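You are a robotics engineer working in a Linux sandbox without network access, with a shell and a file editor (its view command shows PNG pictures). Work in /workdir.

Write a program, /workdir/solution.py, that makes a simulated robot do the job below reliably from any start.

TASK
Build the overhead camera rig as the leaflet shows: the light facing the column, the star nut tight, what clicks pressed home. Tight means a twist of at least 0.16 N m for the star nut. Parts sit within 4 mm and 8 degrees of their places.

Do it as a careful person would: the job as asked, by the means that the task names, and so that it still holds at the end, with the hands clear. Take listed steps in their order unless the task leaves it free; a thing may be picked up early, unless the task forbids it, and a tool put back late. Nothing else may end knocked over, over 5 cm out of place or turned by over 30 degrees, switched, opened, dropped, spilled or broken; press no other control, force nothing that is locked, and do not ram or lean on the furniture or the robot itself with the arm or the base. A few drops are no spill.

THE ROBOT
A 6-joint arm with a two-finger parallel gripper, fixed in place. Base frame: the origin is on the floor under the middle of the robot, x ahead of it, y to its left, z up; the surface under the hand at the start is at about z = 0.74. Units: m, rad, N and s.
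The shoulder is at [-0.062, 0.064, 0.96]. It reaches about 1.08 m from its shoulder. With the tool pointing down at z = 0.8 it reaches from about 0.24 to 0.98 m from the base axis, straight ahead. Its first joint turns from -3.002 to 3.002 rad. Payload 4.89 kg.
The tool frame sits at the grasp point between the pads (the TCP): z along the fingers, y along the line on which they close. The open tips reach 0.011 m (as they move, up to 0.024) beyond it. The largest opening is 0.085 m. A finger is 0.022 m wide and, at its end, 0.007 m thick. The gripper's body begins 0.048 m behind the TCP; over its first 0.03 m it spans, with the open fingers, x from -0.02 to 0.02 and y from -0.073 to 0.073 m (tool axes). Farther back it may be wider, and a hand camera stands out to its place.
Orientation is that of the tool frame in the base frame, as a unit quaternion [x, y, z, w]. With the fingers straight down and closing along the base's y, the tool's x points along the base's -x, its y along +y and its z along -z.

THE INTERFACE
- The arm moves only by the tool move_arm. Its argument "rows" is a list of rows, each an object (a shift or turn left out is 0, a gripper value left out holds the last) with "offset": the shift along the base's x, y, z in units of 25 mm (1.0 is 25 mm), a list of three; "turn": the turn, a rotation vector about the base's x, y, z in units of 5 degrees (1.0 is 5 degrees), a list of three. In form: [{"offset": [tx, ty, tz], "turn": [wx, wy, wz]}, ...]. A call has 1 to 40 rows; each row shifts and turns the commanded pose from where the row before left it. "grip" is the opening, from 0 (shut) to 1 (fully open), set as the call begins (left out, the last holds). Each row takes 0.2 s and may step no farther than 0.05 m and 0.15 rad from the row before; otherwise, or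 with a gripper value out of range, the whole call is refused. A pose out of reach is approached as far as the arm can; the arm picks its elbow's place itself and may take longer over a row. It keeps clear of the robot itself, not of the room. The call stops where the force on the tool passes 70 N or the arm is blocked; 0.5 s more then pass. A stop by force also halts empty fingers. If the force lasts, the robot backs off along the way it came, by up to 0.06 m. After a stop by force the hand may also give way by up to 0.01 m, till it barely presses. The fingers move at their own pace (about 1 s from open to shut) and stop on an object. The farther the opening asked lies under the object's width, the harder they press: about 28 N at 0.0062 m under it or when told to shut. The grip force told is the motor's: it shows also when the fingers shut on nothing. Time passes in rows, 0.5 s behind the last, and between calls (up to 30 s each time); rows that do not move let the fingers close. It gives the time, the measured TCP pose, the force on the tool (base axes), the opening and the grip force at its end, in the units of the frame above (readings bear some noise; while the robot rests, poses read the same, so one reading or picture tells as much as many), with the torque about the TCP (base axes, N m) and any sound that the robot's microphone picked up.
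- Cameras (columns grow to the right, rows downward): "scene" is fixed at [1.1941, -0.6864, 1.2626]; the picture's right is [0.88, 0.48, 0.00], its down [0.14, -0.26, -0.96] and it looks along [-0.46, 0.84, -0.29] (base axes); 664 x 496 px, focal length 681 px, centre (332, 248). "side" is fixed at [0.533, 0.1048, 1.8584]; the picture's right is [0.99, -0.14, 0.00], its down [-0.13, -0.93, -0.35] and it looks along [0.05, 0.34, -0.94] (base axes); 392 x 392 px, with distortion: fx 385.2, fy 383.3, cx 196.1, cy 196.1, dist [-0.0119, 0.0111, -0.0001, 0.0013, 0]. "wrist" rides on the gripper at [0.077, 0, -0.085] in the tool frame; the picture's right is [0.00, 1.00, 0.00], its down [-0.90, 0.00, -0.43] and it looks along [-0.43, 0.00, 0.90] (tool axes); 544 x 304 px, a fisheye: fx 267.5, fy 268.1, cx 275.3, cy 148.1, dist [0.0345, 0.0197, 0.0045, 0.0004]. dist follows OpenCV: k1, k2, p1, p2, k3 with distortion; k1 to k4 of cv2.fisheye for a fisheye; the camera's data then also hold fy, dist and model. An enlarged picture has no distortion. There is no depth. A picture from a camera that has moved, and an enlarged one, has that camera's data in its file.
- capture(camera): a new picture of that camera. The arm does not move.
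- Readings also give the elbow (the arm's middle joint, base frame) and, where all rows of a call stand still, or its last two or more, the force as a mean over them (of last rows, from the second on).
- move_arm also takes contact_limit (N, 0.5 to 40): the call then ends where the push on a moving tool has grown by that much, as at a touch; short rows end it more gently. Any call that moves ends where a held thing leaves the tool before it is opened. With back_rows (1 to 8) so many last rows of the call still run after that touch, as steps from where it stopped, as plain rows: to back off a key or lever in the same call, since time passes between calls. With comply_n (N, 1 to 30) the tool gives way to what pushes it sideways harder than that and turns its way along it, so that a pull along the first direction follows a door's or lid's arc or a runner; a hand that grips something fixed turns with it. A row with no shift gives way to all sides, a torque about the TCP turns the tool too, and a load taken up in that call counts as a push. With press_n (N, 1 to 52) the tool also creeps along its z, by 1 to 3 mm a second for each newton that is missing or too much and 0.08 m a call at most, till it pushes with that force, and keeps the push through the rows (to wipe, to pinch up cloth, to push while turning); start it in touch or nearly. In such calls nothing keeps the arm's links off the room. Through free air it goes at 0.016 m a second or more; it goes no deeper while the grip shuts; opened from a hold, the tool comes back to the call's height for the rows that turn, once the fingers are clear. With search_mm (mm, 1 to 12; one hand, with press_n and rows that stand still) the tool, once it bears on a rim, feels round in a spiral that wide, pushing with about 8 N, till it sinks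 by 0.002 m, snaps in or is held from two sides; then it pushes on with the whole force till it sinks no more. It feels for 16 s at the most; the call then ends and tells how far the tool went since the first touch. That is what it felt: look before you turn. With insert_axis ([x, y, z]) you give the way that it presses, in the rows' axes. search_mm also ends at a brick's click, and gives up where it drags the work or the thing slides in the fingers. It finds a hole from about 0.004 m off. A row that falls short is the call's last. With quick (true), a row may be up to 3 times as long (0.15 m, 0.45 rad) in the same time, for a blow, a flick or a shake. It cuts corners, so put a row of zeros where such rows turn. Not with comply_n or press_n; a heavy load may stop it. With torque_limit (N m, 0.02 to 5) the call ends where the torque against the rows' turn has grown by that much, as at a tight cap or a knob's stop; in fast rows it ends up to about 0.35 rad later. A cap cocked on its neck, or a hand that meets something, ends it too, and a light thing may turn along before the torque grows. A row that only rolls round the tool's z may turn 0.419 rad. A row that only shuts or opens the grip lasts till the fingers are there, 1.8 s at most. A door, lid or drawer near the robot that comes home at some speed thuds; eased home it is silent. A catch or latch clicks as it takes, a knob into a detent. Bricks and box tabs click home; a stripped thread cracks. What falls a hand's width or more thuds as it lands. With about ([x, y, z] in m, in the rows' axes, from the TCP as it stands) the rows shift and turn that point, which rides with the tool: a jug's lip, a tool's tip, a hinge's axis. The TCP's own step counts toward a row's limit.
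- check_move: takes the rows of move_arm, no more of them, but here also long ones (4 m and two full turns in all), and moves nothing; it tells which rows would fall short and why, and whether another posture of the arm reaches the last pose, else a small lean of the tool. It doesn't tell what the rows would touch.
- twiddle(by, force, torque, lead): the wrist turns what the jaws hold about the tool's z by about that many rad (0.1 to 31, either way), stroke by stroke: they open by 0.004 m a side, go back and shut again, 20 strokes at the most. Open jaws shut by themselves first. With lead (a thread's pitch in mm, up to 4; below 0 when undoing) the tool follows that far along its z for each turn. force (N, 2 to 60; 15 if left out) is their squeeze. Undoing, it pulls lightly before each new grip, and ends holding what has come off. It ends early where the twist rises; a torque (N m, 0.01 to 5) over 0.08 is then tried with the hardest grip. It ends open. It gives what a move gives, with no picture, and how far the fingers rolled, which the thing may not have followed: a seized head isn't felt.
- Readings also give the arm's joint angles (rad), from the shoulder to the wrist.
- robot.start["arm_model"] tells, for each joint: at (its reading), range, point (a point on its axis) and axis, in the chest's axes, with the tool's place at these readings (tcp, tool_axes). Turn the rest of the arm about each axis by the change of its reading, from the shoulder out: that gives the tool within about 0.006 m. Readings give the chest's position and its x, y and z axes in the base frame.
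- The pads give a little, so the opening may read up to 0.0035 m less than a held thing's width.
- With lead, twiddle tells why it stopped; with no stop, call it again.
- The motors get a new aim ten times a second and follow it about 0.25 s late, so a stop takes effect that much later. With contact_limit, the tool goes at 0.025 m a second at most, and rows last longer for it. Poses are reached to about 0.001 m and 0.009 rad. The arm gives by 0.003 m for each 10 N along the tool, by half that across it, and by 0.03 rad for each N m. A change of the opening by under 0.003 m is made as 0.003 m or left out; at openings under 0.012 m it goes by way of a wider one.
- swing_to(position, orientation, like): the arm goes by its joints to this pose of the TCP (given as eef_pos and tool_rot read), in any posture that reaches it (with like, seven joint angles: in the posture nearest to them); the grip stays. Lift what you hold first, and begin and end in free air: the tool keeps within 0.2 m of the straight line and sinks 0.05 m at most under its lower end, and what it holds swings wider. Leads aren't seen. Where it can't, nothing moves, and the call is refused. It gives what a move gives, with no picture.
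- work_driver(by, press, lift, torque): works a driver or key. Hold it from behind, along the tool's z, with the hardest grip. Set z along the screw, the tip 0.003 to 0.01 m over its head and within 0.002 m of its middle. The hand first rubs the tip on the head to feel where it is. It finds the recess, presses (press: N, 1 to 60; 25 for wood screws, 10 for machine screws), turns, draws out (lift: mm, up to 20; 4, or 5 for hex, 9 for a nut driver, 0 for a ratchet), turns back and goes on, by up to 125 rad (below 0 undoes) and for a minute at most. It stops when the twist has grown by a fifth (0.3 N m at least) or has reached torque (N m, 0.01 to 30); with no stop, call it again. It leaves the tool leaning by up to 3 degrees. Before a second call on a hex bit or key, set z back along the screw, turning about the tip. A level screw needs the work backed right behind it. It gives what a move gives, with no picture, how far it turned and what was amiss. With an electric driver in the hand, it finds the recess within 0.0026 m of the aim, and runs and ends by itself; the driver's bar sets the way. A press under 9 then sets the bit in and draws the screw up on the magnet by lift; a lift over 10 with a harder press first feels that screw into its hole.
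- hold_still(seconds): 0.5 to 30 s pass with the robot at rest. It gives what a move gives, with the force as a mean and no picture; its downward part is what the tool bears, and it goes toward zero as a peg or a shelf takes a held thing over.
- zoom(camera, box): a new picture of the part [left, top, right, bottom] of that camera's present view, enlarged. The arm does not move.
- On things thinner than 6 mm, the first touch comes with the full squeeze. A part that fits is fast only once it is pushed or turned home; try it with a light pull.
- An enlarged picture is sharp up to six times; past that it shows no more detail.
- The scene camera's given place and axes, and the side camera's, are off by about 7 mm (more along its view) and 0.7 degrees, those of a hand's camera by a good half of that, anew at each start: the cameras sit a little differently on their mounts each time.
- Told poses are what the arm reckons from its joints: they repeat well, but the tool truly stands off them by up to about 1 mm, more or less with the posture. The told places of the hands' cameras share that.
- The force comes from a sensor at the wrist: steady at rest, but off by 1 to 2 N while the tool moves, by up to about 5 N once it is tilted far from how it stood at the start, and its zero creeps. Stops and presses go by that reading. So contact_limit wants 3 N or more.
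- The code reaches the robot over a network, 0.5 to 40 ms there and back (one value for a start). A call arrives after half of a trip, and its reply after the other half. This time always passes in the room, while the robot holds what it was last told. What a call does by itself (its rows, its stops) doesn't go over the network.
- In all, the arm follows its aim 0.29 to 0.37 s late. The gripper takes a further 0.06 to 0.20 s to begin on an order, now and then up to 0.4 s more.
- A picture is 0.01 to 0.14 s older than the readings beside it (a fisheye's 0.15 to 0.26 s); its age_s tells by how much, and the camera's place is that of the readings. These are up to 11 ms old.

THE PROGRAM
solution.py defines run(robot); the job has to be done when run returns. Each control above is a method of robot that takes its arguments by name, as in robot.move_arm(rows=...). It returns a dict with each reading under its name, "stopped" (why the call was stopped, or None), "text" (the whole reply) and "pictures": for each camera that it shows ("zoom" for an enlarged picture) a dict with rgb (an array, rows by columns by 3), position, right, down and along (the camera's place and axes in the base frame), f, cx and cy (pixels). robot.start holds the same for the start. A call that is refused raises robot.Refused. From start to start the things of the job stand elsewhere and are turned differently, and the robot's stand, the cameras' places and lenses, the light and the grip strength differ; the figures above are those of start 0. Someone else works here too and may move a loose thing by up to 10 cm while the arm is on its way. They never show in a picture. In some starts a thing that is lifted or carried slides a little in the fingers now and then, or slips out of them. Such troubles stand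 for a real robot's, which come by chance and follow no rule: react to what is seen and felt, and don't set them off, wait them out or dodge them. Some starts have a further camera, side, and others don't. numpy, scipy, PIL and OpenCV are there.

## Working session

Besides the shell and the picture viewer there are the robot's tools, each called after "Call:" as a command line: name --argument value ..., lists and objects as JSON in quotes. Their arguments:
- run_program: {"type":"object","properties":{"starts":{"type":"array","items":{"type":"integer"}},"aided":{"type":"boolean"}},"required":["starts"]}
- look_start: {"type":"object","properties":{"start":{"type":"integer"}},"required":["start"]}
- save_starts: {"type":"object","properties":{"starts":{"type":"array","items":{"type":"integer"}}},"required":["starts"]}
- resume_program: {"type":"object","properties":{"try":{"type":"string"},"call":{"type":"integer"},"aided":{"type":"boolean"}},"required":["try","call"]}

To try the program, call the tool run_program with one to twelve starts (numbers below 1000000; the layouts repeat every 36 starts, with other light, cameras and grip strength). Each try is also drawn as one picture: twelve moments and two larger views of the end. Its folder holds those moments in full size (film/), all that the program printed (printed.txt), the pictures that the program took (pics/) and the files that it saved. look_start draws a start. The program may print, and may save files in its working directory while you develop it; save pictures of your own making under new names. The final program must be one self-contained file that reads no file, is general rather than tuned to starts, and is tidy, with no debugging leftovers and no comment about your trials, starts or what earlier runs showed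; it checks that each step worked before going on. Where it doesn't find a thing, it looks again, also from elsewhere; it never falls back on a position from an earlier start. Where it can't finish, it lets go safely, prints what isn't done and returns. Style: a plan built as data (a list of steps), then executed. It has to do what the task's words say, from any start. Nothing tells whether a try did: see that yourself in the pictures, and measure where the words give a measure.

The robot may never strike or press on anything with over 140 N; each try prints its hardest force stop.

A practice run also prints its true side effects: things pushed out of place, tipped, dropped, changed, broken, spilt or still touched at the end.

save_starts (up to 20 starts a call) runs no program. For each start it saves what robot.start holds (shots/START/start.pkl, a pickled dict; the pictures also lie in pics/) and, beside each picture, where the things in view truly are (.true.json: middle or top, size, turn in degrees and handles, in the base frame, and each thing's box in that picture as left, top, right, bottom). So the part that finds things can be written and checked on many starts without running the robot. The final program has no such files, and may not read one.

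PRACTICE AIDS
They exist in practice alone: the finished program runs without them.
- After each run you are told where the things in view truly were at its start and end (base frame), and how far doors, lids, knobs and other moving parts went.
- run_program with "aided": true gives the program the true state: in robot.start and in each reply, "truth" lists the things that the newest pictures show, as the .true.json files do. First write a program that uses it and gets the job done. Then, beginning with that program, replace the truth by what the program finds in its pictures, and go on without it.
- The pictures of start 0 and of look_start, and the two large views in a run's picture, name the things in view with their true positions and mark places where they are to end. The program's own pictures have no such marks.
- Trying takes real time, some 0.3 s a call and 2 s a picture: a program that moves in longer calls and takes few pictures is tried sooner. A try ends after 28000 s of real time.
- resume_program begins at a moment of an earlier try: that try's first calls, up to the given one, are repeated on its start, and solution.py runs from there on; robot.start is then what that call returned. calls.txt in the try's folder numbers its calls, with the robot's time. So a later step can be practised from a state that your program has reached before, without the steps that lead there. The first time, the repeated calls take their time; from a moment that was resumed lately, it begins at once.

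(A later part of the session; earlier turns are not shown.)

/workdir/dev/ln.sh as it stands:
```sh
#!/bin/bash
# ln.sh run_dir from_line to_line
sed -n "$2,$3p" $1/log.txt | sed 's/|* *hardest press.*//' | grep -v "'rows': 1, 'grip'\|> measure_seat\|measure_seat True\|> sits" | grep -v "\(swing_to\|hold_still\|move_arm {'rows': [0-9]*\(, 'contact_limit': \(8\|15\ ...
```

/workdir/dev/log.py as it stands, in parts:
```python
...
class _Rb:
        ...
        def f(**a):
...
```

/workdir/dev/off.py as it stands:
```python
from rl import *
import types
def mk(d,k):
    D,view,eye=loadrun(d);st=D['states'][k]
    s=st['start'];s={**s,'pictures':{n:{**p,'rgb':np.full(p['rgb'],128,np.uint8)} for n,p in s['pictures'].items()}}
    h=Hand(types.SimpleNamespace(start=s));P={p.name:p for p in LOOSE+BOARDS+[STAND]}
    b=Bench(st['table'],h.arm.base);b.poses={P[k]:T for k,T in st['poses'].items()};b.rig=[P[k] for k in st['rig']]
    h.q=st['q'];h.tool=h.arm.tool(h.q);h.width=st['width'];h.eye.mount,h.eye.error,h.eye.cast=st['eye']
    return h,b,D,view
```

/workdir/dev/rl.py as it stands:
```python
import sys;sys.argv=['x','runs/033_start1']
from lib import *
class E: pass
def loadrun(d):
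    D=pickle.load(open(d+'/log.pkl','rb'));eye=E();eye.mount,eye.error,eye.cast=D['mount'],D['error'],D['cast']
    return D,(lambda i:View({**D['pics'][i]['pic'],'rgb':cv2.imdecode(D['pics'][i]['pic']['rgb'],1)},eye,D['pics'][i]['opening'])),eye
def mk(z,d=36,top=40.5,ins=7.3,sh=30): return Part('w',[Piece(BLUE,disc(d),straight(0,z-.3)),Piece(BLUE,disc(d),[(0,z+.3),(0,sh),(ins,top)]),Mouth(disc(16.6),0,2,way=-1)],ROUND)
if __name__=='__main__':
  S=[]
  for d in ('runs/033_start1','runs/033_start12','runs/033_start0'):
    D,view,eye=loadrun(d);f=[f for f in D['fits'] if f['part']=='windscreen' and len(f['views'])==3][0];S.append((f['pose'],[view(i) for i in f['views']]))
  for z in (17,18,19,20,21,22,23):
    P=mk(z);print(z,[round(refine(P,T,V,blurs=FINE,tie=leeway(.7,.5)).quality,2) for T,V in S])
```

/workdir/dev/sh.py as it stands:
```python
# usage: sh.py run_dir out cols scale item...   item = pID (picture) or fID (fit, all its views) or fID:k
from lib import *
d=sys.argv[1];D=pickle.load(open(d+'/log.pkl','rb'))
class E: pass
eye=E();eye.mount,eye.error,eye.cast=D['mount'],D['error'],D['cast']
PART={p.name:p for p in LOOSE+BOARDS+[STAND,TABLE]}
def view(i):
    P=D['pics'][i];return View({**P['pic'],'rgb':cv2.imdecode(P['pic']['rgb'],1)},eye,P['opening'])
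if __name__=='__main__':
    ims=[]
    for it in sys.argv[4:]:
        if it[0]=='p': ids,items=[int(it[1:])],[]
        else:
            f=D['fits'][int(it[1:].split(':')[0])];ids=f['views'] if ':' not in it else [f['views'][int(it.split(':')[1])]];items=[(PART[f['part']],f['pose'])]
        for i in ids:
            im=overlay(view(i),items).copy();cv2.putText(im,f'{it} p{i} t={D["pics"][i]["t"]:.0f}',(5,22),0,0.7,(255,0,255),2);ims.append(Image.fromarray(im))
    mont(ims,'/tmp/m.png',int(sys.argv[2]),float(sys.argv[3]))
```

```bash
cd /workdir; W=200 dev/ln.sh runs/039_start44 1 190
```

```text
1339.5 = state 0 call 680
1340.5 > set_down #681
1345.1 fit 0 battery [0] q=0.63 n=72 moved [-0 -0 -0.] [-0 -0 -0.] at [215 644.64 792.15] tilt 93.3
1345.1 load 0.4 N moved [-4.86 0.43 8.46] [-0.25 3 -0.02]
1348.2 fit 1 battery [1] q=0.61 n=70 moved [0 0 0.] [0 0 -0.] at [221.23 645.79 802.25] tilt 86.8
1348.2 load 0.8 N moved [1.99 -0.02 -2.4] [0.06 -3.11 0.04]
1354.7 #690 {15,cl: 3} [213.5 645.7 777.1] F [0.2 -0.4 0.4] w 0.03 29.6 STOP15 
1357.7 > advance battery #692
1370.3 follow boom True [-0.09 -0.08 0.05]
1370.3 fit 2 camera [2,3] q=0.45 n=409 moved [-0 -0 -0.] [0 -0 -0.] at [413.75 442.36 940.19] tilt 0.4
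1370.3 follow camera True [-0.08 -0.18 0.11]
1370.3 transfer microphone 5.88 w 0.022 z [-0 -0.97 -0.26] at [0 21.06 32.64] stop None
1370.3 transfer windscreen 0.33 w 0.036000000000000004 z [0 0 -1.] at [0 0 31.77] stop None
1370.3 transfer light 5.93 w 0.056 z [0.97 0 -0.26] at [-17.08 0 69.58] stop (array([375.,-190.,8.]),array([-0.,0.,1.]))
1370.3 > locate battery #700
1391 fit 3 battery [4,5] q=0.84 n=311 moved [-0.98 0.7 -2.2] [-0 0.11 -0.32] at [218.65 646.43 768.61] tilt 90.2
1391 fit 4 battery [4,5] q=0.77 n=311 moved [0.06 0.09 -0.17] [0.03 0.06 0.03] at [218.71 646.52 768.44] tilt 90.1
1391 transfer battery 4.68 w 0.03 z [-0.71 0 -0.71] at [15.07 0 29.07] stop None
1391 > take battery #707
1401.7 fit 5 battery [4,5,6] q=0.79 n=413 moved [-0.43 -0.49 0.64] [-0.07 0.04 0.04] at [218.29 646.03 769.08] tilt 90.1
1401.7 fit 6 battery [6] q=0.80 n=101 moved [-0.32 -0.01 0.07] [-0.06 0.28 -0.04] at [217.97 646.01 769.15] tilt 89.8
1409.5 fit 7 battery [7] q=0.87 n=127 moved [0 0 -0.] [-0 0 -0.] at [217.96 646.58 794.78] tilt 90.1
1409.5 load 0.9 N moved [0.29 0.46 -0.59] [0.15 -0.05 0.11]
1409.5 > line_up battery #718
1421.3 fit 8 battery [8] q=0.87 n=127 moved [0 0 0.] [-0 0 0.] at [414.51 442.66 994.17] tilt 0.1
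1421.3 load 0.4 N moved [0.47 0.61 -0.94] [0.19 0.11 0.14]
1421.3 fit 9 camera [8] q=0.68 n=70 moved [-0.18 0.49 0.32] [-0.13 -0.18 0.04] at [413.57 442.85 940.51] tilt 0.3
1423.4 > lower battery #726
1426.1 #727 {10,cl: 4} [423.4 432.8 994.3] F [0.3 1.7 2.7] w 0.03 30.2 
1426.1 height -1.2 0 0
1426.1 > press battery #727
1427.6 #728 {4,press_n: 6.0} [423.5 432.7 993.2] F [-0.3 2.2 4.6] w 0.03 29.9 
1429.2 #729 {4,press_n: 10.0} [424.1 432.3 992.7] F [-1.3 1.9 7.7] w 0.03 29.4 
1430.7 #730 {4,press_n: 14.0} [424.2 432.1 991.6] F [-2.7 3.8 10.2] w 0.03 29.8 heard: pop
1432.2 #731 {4,press_n: 18.0} [424.6 431.9 991.2] F [-4 4.3 14.6] w 0.03 29.5 heard: snap
1433.7 #732 {4,press_n: 22.65} [425 431.9 990.6] F [-5.2 6.4 20.3] w 0.03 29.5 
1436 #733 {8,press_n: 1.0} [423.9 432.3 993.7] F [1.1 1.3 1.2] w 0.03 30 
1436 height -0 0 1
1449.8 follow boom True [-1.15 0.56 -0.29]
1449.8 fit 10 camera [9,10] q=0.50 n=266 moved [-0 0 0.] [-0 -0 0.] at [412.79 442.51 937.75] tilt 1.4
1449.8 follow camera True [-0.78 -0.34 -2.76]
1449.8 fit 11 battery [9,10] q=0.78 n=212 moved [0.15 -0.38 0.07] [0.2 -0.26 -0.06] at [412.26 442.77 975.55] tilt 1.5
1449.8 sits True [0.4 0.06 0.33 0.07]
1449.8 > secure #743
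1459.6 fit 12 silver column [11,12] q=0.38 n=54 moved [0.01 0 -0.] [-0 0 -0.] at [504.14 364.49 903.59] tilt 0.4
1459.6 follow silver column False [0 0 0.]
1459.6 fit 13 star nut [11,12] q=0.78 n=411 moved [0.54 0.81 0.48] [-0.76 -0.06 5.9] at [504.48 365.08 949.06] tilt 0.6
1459.6 fit 14 star nut [11,12] q=0.78 n=411 moved [0.55 0.81 0.48] [-0.65 -0.11 -14.02] at [504.49 365.09 949.06] tilt 0.6
1459.6 fit 15 star nut [11,12] q=0.78 n=411 moved [0.54 0.8 0.46] [-0.86 0.03 25.82] at [504.48 365.07 949.04] tilt 0.6
1459.6 sits True [0.88 0.47 0.74 0.]
1459.6 > take star nut #749
1467.1 fit 16 star nut [11,12,13] q=0.81 n=595 moved [-0.74 0.15 0.26] [0.08 -0.01 0.09] at [503.74 365.24 949.32] tilt 0.5
1467.1 fit 17 star nut [13] q=0.81 n=195 moved [-0.06 0.07 0.15] [0.15 -0.09 0.15] at [503.68 365.31 949.47] tilt 0.5
1483.9 #763 {4} [504 364.8 969.7] F [0.1 0.2 -9.3] w 0.0328 30.1 heard: pop
1484.8 > press star nut #764
1486.3 #765 {4,press_n: 6.0} [504.2 364.5 966.2] F [-2.7 -2.2 9.2] w 0.0328 29.6 heard: snap
1488.6 #766 {8,press_n: 1.0} [504.1 364.4 966.2] F [-0.6 -0.1 2.4] w 0.0328 29.7 
1488.6 height 0.4 0 2
1504 #775 {8,press_n: 1.0} [504.2 364.6 966.2] F [-3.5 -1.8 2.2] w 0.0328 29.7 
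1507.1 > tamp battery #777
1516.8 #781 {15,cl: 4} [411.7 443.5 1009.] F [0.6 0.2 1.4] w 0 24 STOP15 
1518.3 #782 {4,press_n: 6.0} [412.3 443 1008.6] F [-1.5 1.6 4.1] w 0 20 
1519.8 #783 {4,press_n: 10.0} [412.9 443.2 1007.8] F [-2.3 2.4 7.7] w 0 20.3 
1521.3 #784 {4,press_n: 14.0} [413.6 442.9 1007.] F [-3.6 3.1 12.7] w 0 19.3 
1522.8 #785 {4,press_n: 18.0} [413.7 442.6 1006.9] F [-5 4 15.8] w 0 20.1 
1524.3 #786 {4,press_n: 22.0} [413.7 442.2 1006.9] F [-6.3 5.8 20.2] w 0 20.3 
1525.9 #787 {4,press_n: 26.0} [413.9 442.1 1006.9] F [-7.5 6.6 22.4] w 0 19.7 
1527.4 #788 {4,press_n: 30.0} [414.3 442.3 1006.7] F [-7.1 5 24.8] w 0 20.2 heard: pop
1528.9 #789 {4,press_n: 34.0} [414.2 442.8 1005.9] F [-11 8.9 30.1] w 0 20.6 
1531.2 #790 {8,press_n: 1.0} [412.4 443 1008.7] F [-0.5 0.8 2.] w 0 24.2 heard: snap
1532.5 > secure #791
1543.6 fit 18 silver column [14,15] q=0.39 n=36 moved [0 -0 -0.] [0 0 -0.] at [504.14 364.48 903.59] tilt 0.4
1543.6 follow silver column False [0 0 0.]
1543.6 fit 19 star nut [14,15] q=0.76 n=399 moved [0.91 0.67 0.63] [-0.5 0.36 5.63] at [504.85 364.95 949.21] tilt 0.3
1543.6 fit 20 star nut [14,15] q=0.76 n=399 moved [0.92 0.67 0.64] [-0.48 0.34 -14.29] at [504.86 364.95 949.22] tilt 0.3
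1543.6 fit 21 star nut [14,15] q=0.77 n=399 moved [0.89 0.64 0.6] [-0.56 0.41 25.54] at [504.83 364.92 949.18] tilt 0.3
1543.6 sits True [0.99 0.59 0.69 0.]
1543.6 > take star nut #798
1551.8 fit 22 star nut [14,15,16] q=0.80 n=582 moved [-0.94 0.31 0.3] [-0.06 -0.26 0.16] at [503.89 365.23 949.48] tilt 0.4
1551.8 fit 23 star nut [16] q=0.80 n=183 moved [-0.09 0.08 0.23] [0.1 -0.31 0.06] at [503.81 365.31 949.71] tilt 0.5
1567.2 #811 {8,press_n: 1.0} [504.2 365.1 966.2] F [-3.6 -2.2 1.7] w 0.0328 30.2 
1571.2 > tamp battery #813
1580.6 #817 {15,cl: 4} [411.8 443.7 1009.1] F [0.6 0.5 0.9] w 0 23.8 STOP15 
1582.2 #818 {4,press_n: 6.0} [412.7 443.3 1008.7] F [-1.3 1.7 3.8] w 0 24.3 
1583.7 #819 {4,press_n: 10.0} [413.2 443.3 1007.6] F [-2.2 2.5 8.6] w 0 20 
1585.2 #820 {4,press_n: 14.0} [413.7 442.9 1007.2] F [-3.8 3.8 12.4] w 0 20.2 
1586.7 #821 {4,press_n: 18.0} [413.8 442.8 1006.9] F [-5.1 4.4 15.4] w 0 20.5 
1588.2 #822 {4,press_n: 22.0} [413.7 442.7 1006.7] F [-7.2 6 22.1] w 0 19.8 
1589.8 #823 {4,press_n: 26.0} [414 443.4 1006.4] F [-7.7 7 21.5] w 0 20 heard: pop
1591.3 #824 {4,press_n: 30.0} [414.3 443.3 1006.4] F [-9.1 8.3 26.] w 0 20.1 
1592.8 #825 {4,press_n: 34.0} [414.5 443.7 1006.1] F [-11.7 9.8 31.8] w 0 19.9 
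1595.1 #826 {8,press_n: 1.0} [412.4 443.8 1008.8] F [0.9 0.6 1.1] w 0 24.4 heard: snap
1596.4 > secure #827
1607.3 fit 24 silver column [17,18] q=0.27 n=20 moved [0 0 -0.] [-0 -0 0.] at [504.14 364.49 903.59] tilt 0.4
1607.3 follow silver column False [0 0 0.]
1607.3 fit 25 star nut [17,18] q=0.70 n=407 moved [0.89 0.95 0.66] [-0.72 -0.23 5.65] at [504.83 365.23 949.24] tilt 0.6
1607.3 fit 26 star nut [17,18] q=0.70 n=405 moved [0.9 0.95 0.68] [-0.58 -0.26 -14.28] at [504.84 365.23 949.26] tilt 0.6
1607.3 fit 27 star nut [17,18] q=0.70 n=405 moved [0.89 0.94 0.65] [-0.87 -0.11 25.52] at [504.83 365.22 949.24] tilt 0.6
1607.3 sits True [1.25 0.65 0.72 0.]
1607.3 > take star nut #834
1615.3 fit 28 star nut [17,18,19] q=0.74 n=601 moved [-0.99 0.1 0.21] [0.03 0.05 0.03] at [503.85 365.33 949.46] tilt 0.6
1615.3 fit 29 star nut [19] q=0.79 n=196 moved [-0.12 0.08 0.23] [0.04 0.06 0.] at [503.72 365.41 949.68] tilt 0.5
1634.5 #850 {8,press_n: 1.0} [503.4 365.1 967.3] F [-3 -1.4 0.5] w 0.0328 29.9 
1637.1 ! Setback in advance the battery did not click
1637.1 = state 1 call 852
1637.1 > advance battery #852
1652.2 follow boom True [1.33 0.77 -0.22]
1652.2 fit 30 camera [20,21] q=0.40 n=198 moved [0 0 -0.] [0 0 0.] at [415.3 443.12 937.07] tilt 1.6
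1652.2 follow camera True [2.51 0.61 -0.68]
1652.2 > locate battery #860
1661.5 fit 31 battery [22,23] q=0.76 n=277 moved [-0.66 0.29 0.34] [0.19 0.51 0.14] at [413.89 443.6 975.21] tilt 1.2
1661.5 fit 32 battery [22,23] q=0.73 n=276 moved [-0.06 -0.18 0.26] [-0.1 0.01 -0.01] at [413.83 443.42 975.46] tilt 1.2
1661.5 > take battery #866
```

```bash
cd /workdir; grep -n "= state" runs/039_start44/log.txt | head -5;  sed -n '/= state 1 /,/= state 2 /p' runs/039_start44/log.txt | grep -v "fit " | cut -c1-190 | head -70; grep -n "stopped in\|force stop" runs/039_start44/log.txt | grep -v "grew\|asked" | cut -c1-260 | head
```

```text
1:1339.5 = state 0 call 680
179:1637.1 = state 1 call 852
298:1836.1 = state 2 call 969
413:2029.8 = state 3 call 1084
421:2063.8 = state 4 call 1107
1637.1 = state 1 call 852
1637.1 > advance battery #852
1637.1 > measure_seat battery #852
1638.7    #853 move_arm {'rows': 1, 'grip': 1.0} [502.4 365.  999.8] F [ 0.2  0.4 -1. ] M [-0.05, 0.06, 0.0] w 0.0852 0.0  
1652.2    follow boom True [ 1.33  0.77 -0.22]
1652.2    follow camera True [ 2.51  0.61 -0.68]
1652.2    measure_seat True
1652.2 > locate battery #860
1661.5 > take battery #866
1663.8    #867 move_arm {'rows': 1, 'grip': 0.518} [ 423.3  405.1 1023.7] F [0.6 3.  1.3] M [-0.35, 0.04, 0.19] w 0.0444 0.1  
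1670.7    #872 move_arm {'rows': 1} [ 413.   444.8 1026.5] F [ 0.7  0.2 -0.8] M [-0.03, 0.11, 0.01] w 0.0444 0.0  
1672.8    #873 move_arm {'rows': 7, 'contact_limit': 6} [ 413.8  444.1 1000.6] F [ 0.9  0.3 -0.1] M [-0.04, 0.14, 0.03] w 0.0444 0.0  
1674.2    #874 move_arm {'rows': 1, 'grip': 0.0} [ 413.8  444.1 1000.6] F [ 0.5  0.5 -0.2] M [-0.08, 0.08, 0.03] w 0.03 29.7  
1675.7    #875 move_arm {'rows': 4} [ 413.8  444.1 1001.2] F [ 0.5  0.5 -0.3] M [-0.06, 0.09, 0.02] w 0.03 29.9  
1677.2    #876 move_arm {'rows': 4} [ 413.8  444.1 1002.3] F [ 0.5  0.4 -0.5] M [-0.05, 0.08, 0.02] w 0.03 30.0  
1678.7    #877 move_arm {'rows': 4} [ 413.9  444.1 1003.1] F [ 0.5  0.3 -0.6] M [-0.07, 0.04, 0.01] w 0.03 29.8  
1680.2    #878 move_arm {'rows': 4} [ 414.1  443.9 1003.5] F [ 0.8  0.1 -1. ] M [-0.05, 0.09, 0.02] w 0.03 30.0  
1681.8    #879 move_arm {'rows': 4} [ 413.9  444.  1004.6] F [ 0.5  0.6 -1.2] M [-0.1, 0.07, 0.01] w 0.03 29.7  
1681.8 > lower battery #879
1683.9    #880 move_arm {'rows': 7, 'contact_limit': 4} [413.6 444.6 999.9] F [-0.7  1.   1.6] M [0.01, 0.02, 0.03] w 0.03 30.2  
1684.8    #881 move_arm {'rows': 1, 'contact_limit': 4} [413.4 444.4 999.7] F [-0.7  2.2  3.9] M [0.0, 0.05, 0.05] w 0.03 30.1  
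1684.8    height -0.3 0 0
1684.8 > press battery #881
1686.3    #882 move_arm {'rows': 4, 'press_n': 6.0} [413.2 444.1 999.3] F [-1.4  2.   4.3] M [-0.01, 0.0, 0.03] w 0.03 29.7  
1687.8    #883 move_arm {'rows': 4, 'press_n': 10.0} [414.  444.4 998.2] F [-3.2  3.   8.5] M [-0.1, 0.13, -0.01] w 0.03 30.1  
1689.3    #884 move_arm {'rows': 4, 'press_n': 14.0} [414.  444.4 997.8] F [-4.   3.  11.1] M [-0.09, 0.14, 0.0] w 0.03 30.3  
1690.9    #885 move_arm {'rows': 4, 'press_n': 18.0} [413.9 444.  997.5] F [-6.   4.5 17.2] M [-0.13, 0.13, 0.03] w 0.03 29.9  
1692.4    #886 move_arm {'rows': 4, 'press_n': 22.575} [414.2 443.8 997.5] F [-8.2  6.1 20.2] M [-0.05, 0.25, 0.02] w 0.03 29.4  
1694.7    #887 move_arm {'rows': 8, 'press_n': 1.0} [413.5 444.4 999.5] F [0.2 0.4 1.1] M [-0.05, 0.0, 0.02] w 0.03 29.7  
1694.7    height -0.0 0 0
1696.0    #888 move_arm {'rows': 1, 'grip': 0.518} [413.6 444.5 998.5] F [ 0.3  0.4 -0.6] M [-0.05, 0.05, 0.02] w 0.044 0.1  
1697.3    #889 move_arm {'rows': 3} [ 412.4  444.5 1034.3] F [ 0.4  0.1 -0.8] M [-0.01, 0.07, -0.01] w 0.044 0.1  
1698.9    #890 move_arm {'rows': 1, 'grip': 1.0} [ 412.4  444.5 1034.2] F [ 0.7  0.2 -0.6] M [-0.03, 0.12, 0.01] w 0.0852 0.2  
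1708.2 > sits battery #897
1708.2    follow boom True [-0.17 -0.01  0.13]
1708.2    follow camera True [-0.05  0.91  0.33]
1708.2    sits True [0.59 0.41 0.52 0.11]
1708.2 > tamp battery #897
1710.9    #898 move_arm {'rows': 1, 'grip': 0.0} [ 440.2  385.  1004.8] F [1.1 1.5 0.4] M [-0.16, 0.13, 0.16] w 0.0 24.1  
1719.5    #901 move_arm {'rows': 15, 'contact_limit': 4} [ 414.5  445.2 1009.1] F [0.4 0.2 0.5] M [-0.03, 0.07, 0.02] w 0.0 24.3 stopped in row 15: the force on the tool changed by as much a
1721.0    #902 move_arm {'rows': 4, 'press_n': 6.0} [ 415.3  444.9 1008.3] F [-1.5  1.5  4.7] M [0.01, 0.11, 0.0] w 0.0 20.0  
1722.5    #903 move_arm {'rows': 4, 'press_n': 10.0} [ 416.   444.4 1007.8] F [-2.3  2.8  8.2] M [-0.09, 0.07, 0.02] w 0.0 19.5  
1724.0    #904 move_arm {'rows': 4, 'press_n': 14.0} [ 416.2  444.4 1007.3] F [-4.6  3.8 12.9] M [-0.05, 0.16, 0.01] w 0.0 20.1  
1725.5    #905 move_arm {'rows': 4, 'press_n': 18.0} [ 416.   444.  1007.3] F [-5.2  4.3 15.5] M [-0.01, 0.18, 0.03] w 0.0 20.2  
1727.1    #906 move_arm {'rows': 4, 'press_n': 22.0} [ 416.2  444.2 1006.6] F [-7.   5.9 19.5] M [0.09, 0.24, 0.0] w 0.0 20.3  heard: pop
1728.6    #907 move_arm {'rows': 4, 'press_n': 26.0} [ 416.6  444.2 1006.5] F [-8.6  7.6 23.5] M [0.07, 0.32, -0.02] w 0.0 20.0  
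1730.1    #908 move_arm {'rows': 4, 'press_n': 30.0} [ 416.9  444.  1006.3] F [-9.2  8.4 26.5] M [0.09, 0.37, -0.01] w 0.0 19.8  
1731.6    #909 move_arm {'rows': 4, 'press_n': 34.0} [ 416.3  444.5 1005.6] F [-10.5  10.5  29.2] M [0.19, 0.41, 0.06] w 0.0 19.8  
1733.9    #910 move_arm {'rows': 8, 'press_n': 1.0} [ 415.1  445.4 1008.8] F [-0.2  1.3  2.2] M [-0.05, 0.18, -0.01] w 0.0 24.1  heard: snap
1735.3    #911 move_arm {'rows': 3} [ 415.1  444.3 1033.1] F [ 0.6  0.6 -1.1] M [-0.07, 0.11, -0.01] w 0.0 24.6  
1735.3 > secure  #911
1737.4    #912 move_arm {'rows': 1, 'grip': 1.0} [ 415.1  444.3 1033.2] F [ 0.7  0.8 -1.1] M [-0.11, 0.11, -0.02] w 0.0848 0.1  
1748.1 > sits star nut #918
1748.1    follow silver column False [0. 0. 0.]
1748.1    sits True [0.4 0.9 0.2 0. ]
1748.1 > take star nut #918
1750.4    #919 move_arm {'rows': 1, 'grip': 0.553} [ 500.6  358.  1005. ] F [ 0.3  0.2 -1.1] M [-0.03, 0.05, 0.01] w 0.0468 0.1  
1755.8    #923 move_arm {'rows': 1} [504.9 364.7 993.8] F [ 0.5  0.3 -0.7] M [-0.02, 0.08, 0.02] w 0.0468 0.0  
1757.9    #924 move_arm {'rows': 7, 'contact_limit': 6} [505.  364.1 966.4] F [ 0.6  0.2 -0.6] M [-0.01, 0.1, 0.02] w 0.0468 0.0  
1759.2    #925 move_arm {'rows': 1, 'grip': 0.0} [504.9 363.9 966.3] F [-0.3 -0.5 -0.7] M [-0.09, 0.08, 0.01] w 0.0328 30.7  
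1761.7    #926 move_arm {'rows': 4} [504.7 363.8 966.3] F [ 0.3  0.  -3.7] M [-0.04, 0.11, 0.08] w 0.0328 29.4  
1763.2    #927 move_arm {'rows': 4} [504.8 363.8 966.4] F [ 0.2 -0.4 -7.3] M [-0.01, 0.12, 0.1] w 0.0328 29.7  
1764.7    #928 move_arm {'rows': 4} [504.8 363.8 966.4] F [  0.1  -0.2 -10.2] M [-0.06, 0.11, 0.1] w 0.0328 29.9  
1766.3    #929 move_arm {'rows': 4} [504.8 363.9 966.4] F [ -0.2  -0.4 -13.3] M [-0.05, 0.07, 0.08] w 0.0328 29.4  
1767.8    #930 move_arm {'rows': 4} [504.8 363.9 966.4] F [  0.   -0.3 -16.6] M [-0.08, 0.08, 0.03] w 0.0328 29.4  
1770.1    #931 move_arm {'rows': 8, 'press_n': 1.0} [505.1 363.9 966.3] F [-3.6 -2.3  1. ] M [-0.12, 0.3, 0.02] w 0.0328 29.7  
1772.8    #932 move_arm {'rows': 1, 'grip': 0.551} [505.3 364.  965.3] F [ 0.6  0.  -0.7] M [0.01, 0.1, 0.01] w 0.0468 0.1  
1774.1    #933 move_arm {'rows': 3} [504.6 363.6 997.6] F [ 0.7  0.  -1.4] M [0.02, 0.11, 0.0] w 0.0468 0.0  
1774.1 > tamp battery #933
1775.8    #934 move_arm {'rows': 1, 'grip': 0.0} [504.6 363.6 997.6] F [ 0.5  0.1 -1.3] M [0.01, 0.08, -0.01] w 0.0 24.3  
939:2958.3    #1631 move_arm {'rows': 4, 'press_n': 34.0} [ 420.9  446.4 1004.9] F [-2.   0.2  0.5] M [-0.07, -0.04, -0.03] w 0.0 16.8 stopped in row 4: the force on the tool passed its limit at 70 N (the readings are from after the stop) heard: pop
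989:3036.2    #1678 move_arm {'rows': 4, 'press_n': 22.0} [ 421.6  445.4 1006. ] F [-0.6 -0.2 -1.6] M [0.04, -0.05, 0.0] w 0.0 23.8 stopped in row 3: the force on the tool passed its limit at 70 N (the readings are from after the stop) 
991:3038.6    #1680 move_arm {'rows': 4, 'press_n': 30.0} [ 425.4  444.2 1006. ] F [-1.5  0.1  1.3] M [0.03, 0.08, -0.01] w 0.0 23.8 stopped in row 2: the force on the tool passed its limit at 70 N (the readings are from after the stop) 
992:3040.4    #1681 move_arm {'rows': 4, 'press_n': 34.0} [ 430.4  443.1 1005.5] F [-1.7 -0.2  2.3] M [-0.02, 0.08, -0.03] w 0.0 24.3 stopped in row 4: the force on the tool passed its limit at 70 N (the readings are from after the stop) 
1097:3213.3    #1784 move_arm {'rows': 8, 'press_n': 1.0} [ 419.4  445.9 1003.7] F [ 0.2  0.2 -2.4] M [-0.02, 0.05, -0.02] w 0.0 21.4 stopped in row 2: the force on the tool passed its limit at 70 N (the readings are from after the stop) 
1137:3278.5    #1823 move_arm {'rows': 4, 'press_n': 34.0} [ 418.2  446.3 1006.8] F [-1.9  0.9  1.3] M [0.05, 0.07, -0.03] w 0.0 24.2 stopped in row 4: the force on the tool passed its limit at 70 N (the readings are from after the stop) 
```

```bash
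cd /workdir; grep -n "fit [0-9]* battery" runs/038_start44/log.txt | head -8 | cut -c1-200; grep -n "fit [0-9]* battery" runs/038_start45/log.txt | tail -8 | cut -c1-200; python3 dev/sh.py runs/039_start44 3 1.0 p4 p5 p9 p10 p22 p23
```

```text
52: 164.6   fit 13 battery [19, 20] q=0.86 n=269 moved [-0.45 -0.6  -0.34] [-0.61  1.17 -0.09] at [620.43 449.03 751.82] tilt 0.5
53: 164.6   fit 14 battery [19, 20] q=0.83 n=344 moved [-0.15 -0.01  0.13] [-0.12  0.01 -0.11] at [620.28 449.03 751.94] tilt 0.5
58: 178.3   fit 15 battery [19, 20, 21] q=0.86 n=460 moved [0.73 0.02 0.12] [ 0.    0.05 -0.03] at [621.01 449.05 752.06] tilt 0.4
59: 178.3   fit 16 battery [21] q=0.86 n=116 moved [ 0.   -0.04  0.16] [ 0.03  0.27 -0.01] at [621.01 449.01 752.22] tilt 0.4
64: 186.1   fit 17 battery [22] q=0.85 n=105 moved [0. 0. 0.] [-0.  0. -0.] at [620.89 449.01 777.24] tilt 0.5
68: 199.1   fit 18 battery [23] q=0.88 n=123 moved [ 0. -0.  0.] [ 0. -0.  0.] at [358.23 507.32 803.81] tilt 91.1
407: 912.2   fit 81 battery [78, 79] q=0.80 n=208 moved [ 1.55  0.99 -0.55] [ 0.06 -0.71 -0.44] at [359.12 508.22 778.64] tilt 90.8
408: 912.2   fit 82 battery [78, 79] q=0.82 n=250 moved [ 0.01 -0.01 -0.01] [-0.01 -0.01  0.  ] at [359.36 508.44 778.59] tilt 89.9
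403: 897.4   fit 83 battery [80, 81] q=0.88 n=251 moved [ 0.23  0.36 -0.55] [ 1.22 -1.93 -0.06] at [754.95 170.83 757.44] tilt 17.2
404: 897.4   fit 84 battery [80, 81] q=0.86 n=254 moved [ 0.04 -0.16  0.18] [-0.04 -0.02 -0.01] at [754.99 170.68 757.63] tilt 17.2
408: 902.8   fit 85 battery [80, 81, 82] q=0.86 n=366 moved [-0.05 -0.01 -0.07] [0.08 0.05 0.04] at [754.94 170.66 757.56] tilt 17.2
409: 902.8   fit 86 battery [82] q=0.78 n=113 moved [-0.01  0.   -0.03] [0.15 0.16 0.08] at [754.94 170.67 757.53] tilt 17.2
414: 910.3   fit 87 battery [83] q=0.85 n=118 moved [0. 0. 0.] [ 0. -0.  0.] at [755.19 171.26 782.25] tilt 17.7
418: 919.4   fit 88 battery [84] q=0.85 n=124 moved [ 0.  0. -0.] [ 0. -0. -0.] at [669.08 452.92 990.2 ] tilt 0.4
442: 948.4   fit 91 battery [85, 86] q=0.82 n=196 moved [ 0.02 -0.18  0.09] [-0.12  0.09 -0.38] at [670.69 453.02 976.17] tilt 1.4
603:1256.3   fit 126 battery [115, 116, 117] q=0.78 n=352 moved [ 0.03 -0.04  0.14] [ 0.19 -0.05 -0.56] at [670.07 453.13 975.5 ] tilt 1.4
```

View /tmp/m.png

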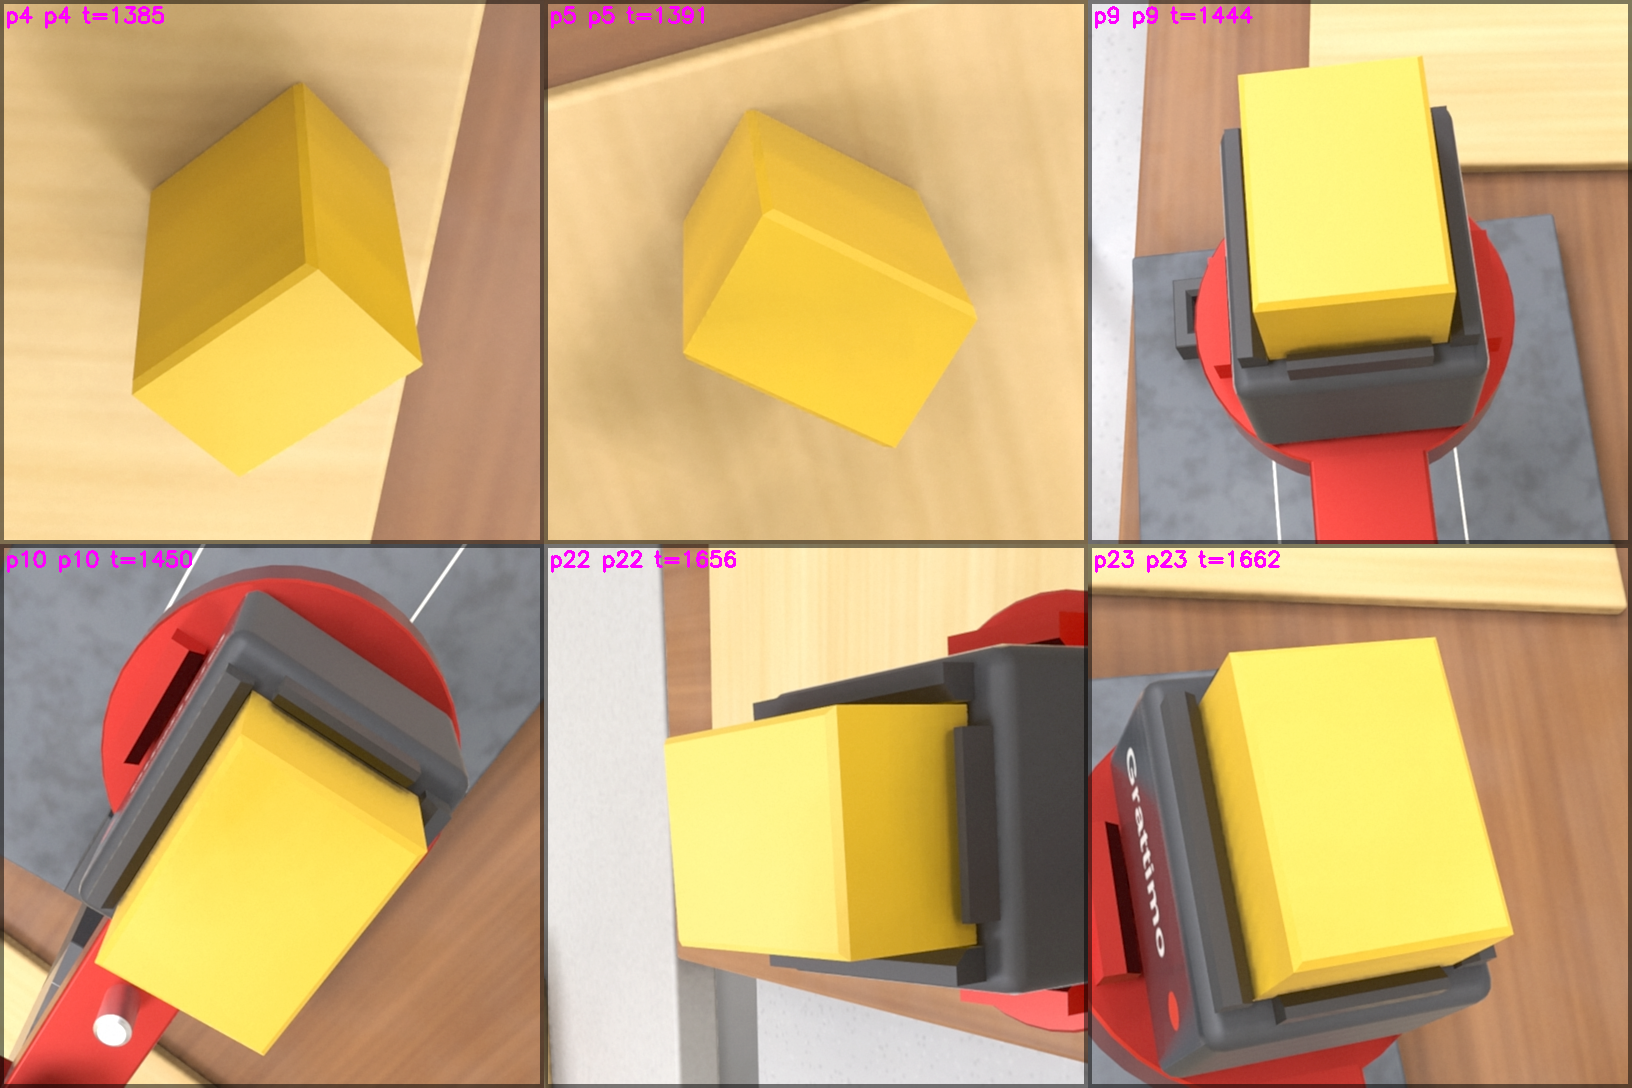

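```bash
cd /workdir; cat > /tmp/t.py <<'E'
import sys; sys.path.insert(0,'/workdir/dev')
from off import *
ims=[]
for d,ids in (('038_start44',(19,20,21)),('038_start45',(85,86,80)),('039_start44',(9,22,23))):
    D,view,eye=loadrun('runs/'+d)
    row=[]
    for i in ids:
        im=cv2.imdecode(D['pics'][i]['pic']['rgb'],1)[...,::-1]
        row.append(cv2.resize(im,(600,600),interpolation=cv2.INTER_CUBIC))
    ims.append(np.hstack(row))
cv2.imwrite('/tmp/m.png',np.vstack(ims))
E
python3 /tmp/t.py
```

```text
(no output)
```

View /tmp/m.png

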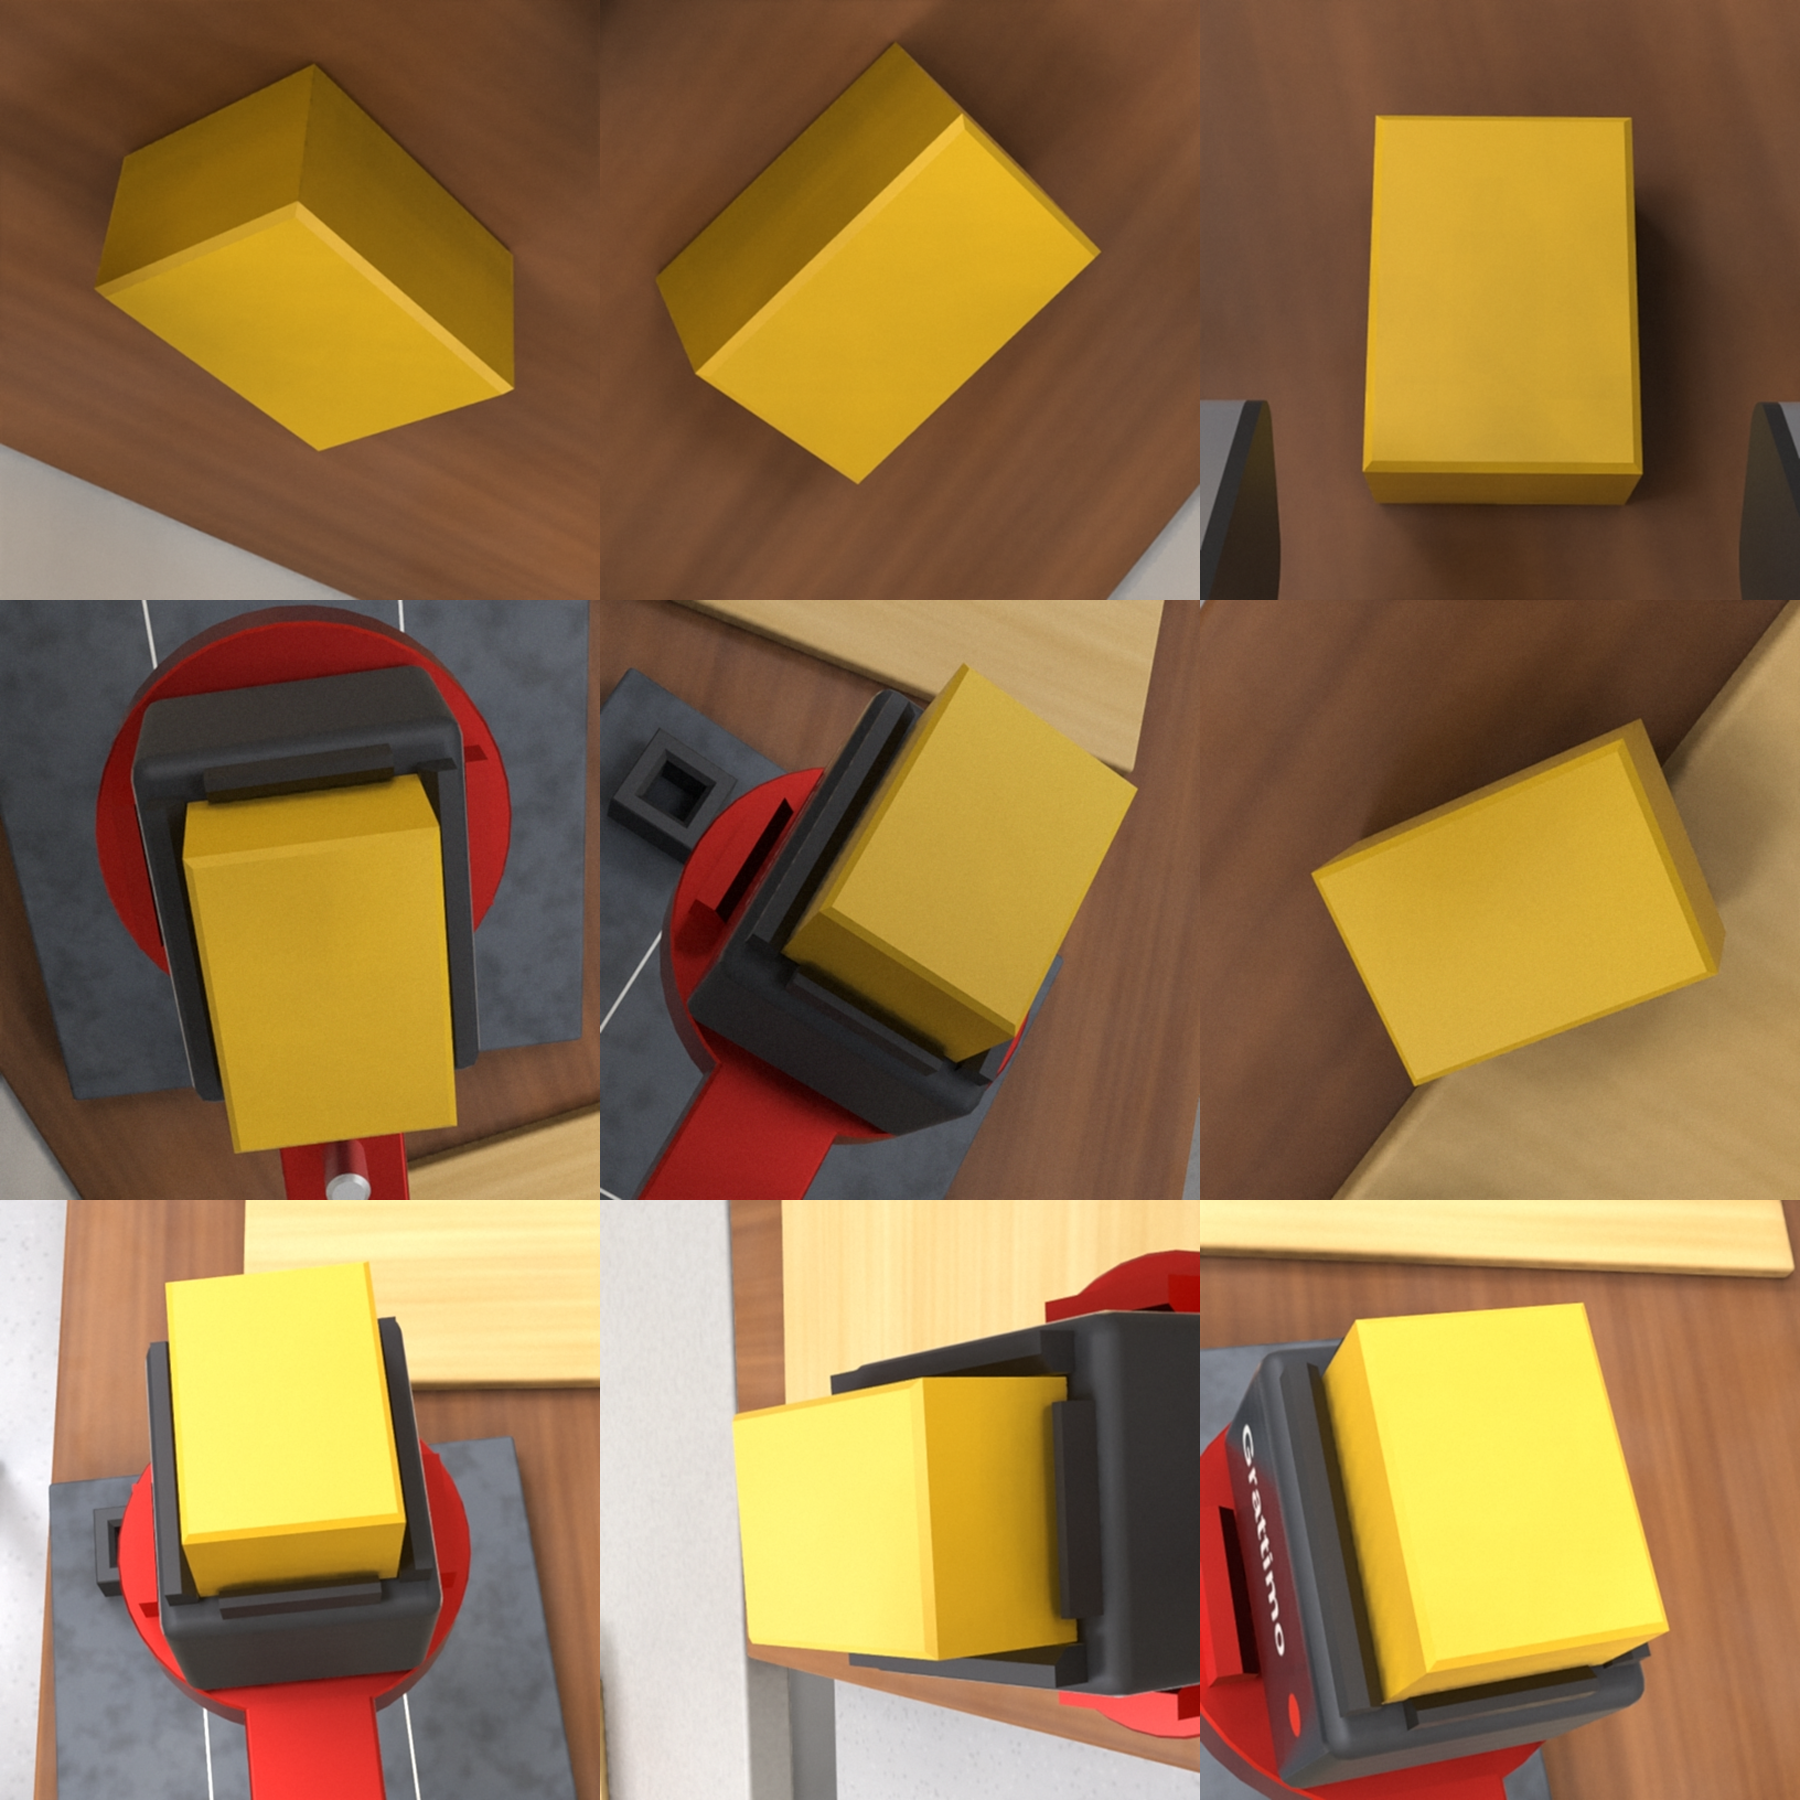

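```bash
cd /workdir; cat > /tmp/t.py <<'E'
import sys; sys.path.insert(0,'/workdir/dev')
from off import *
np.set_printoptions(precision=2,suppress=True,linewidth=200)
sign=1
for d in ('038_start44','039_start44'):
    D,view,eye=loadrun('runs/'+d)
    F=[(i,f) for i,f in enumerate(D['fits']) if f['part']=='battery'][:None if d[2]=='8' else 12]
    for (i,a),(j,b) in zip(F,F[1:]):
        if a['views']==b['views'] and len(a['views'])==2:
            s=a['guess'][:3,2]@b['pose'][:3,2]; sign*=np.sign(s)
            print(d,i,j,a['guess'][:3,2],b['pose'][:3,2],round(s,2),'true sign',sign)
E
python3 /tmp/t.py; grep -l "battery has left\|counterweight has left" runs/0[23]*/printed.txt
```

```text
038_start44 13 14 [-0.02 -0.02  1.  ] [-0.   -0.01  1.  ] 1.0 true sign 1.0
038_start44 81 82 [-0.71 -0.71 -0.  ] [0.72 0.7  0.  ] -1.0 true sign -1.0
038_start44 88 89 [ 0. -1. -0.] [0.   1.   0.01] -1.0 true sign 1.0
038_start44 95 96 [-0.71 -0.71  0.  ] [0.71 0.71 0.  ] -1.0 true sign -1.0
038_start44 102 103 [-0.71 -0.71  0.  ] [0.71 0.7  0.  ] -1.0 true sign 1.0
038_start44 111 112 [-0.71 -0.71  0.  ] [0.71 0.7  0.  ] -1.0 true sign -1.0
038_start44 119 120 [-0.71 -0.71 -0.  ] [0.7  0.72 0.01] -1.0 true sign 1.0
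038_start44 127 128 [-0.71 -0.7  -0.01] [0.71 0.7  0.  ] -1.0 true sign -1.0
039_start44 3 4 [-1.   -0.01 -0.01] [-1. -0. -0.] 1.0 true sign -1.0
039_start44 31 32 [-0.03  0.01  1.  ] [-0.02  0.01  1.  ] 1.0 true sign -1.0
runs/034_start1/printed.txt
runs/036_start11/printed.txt
runs/037_start15/printed.txt
```

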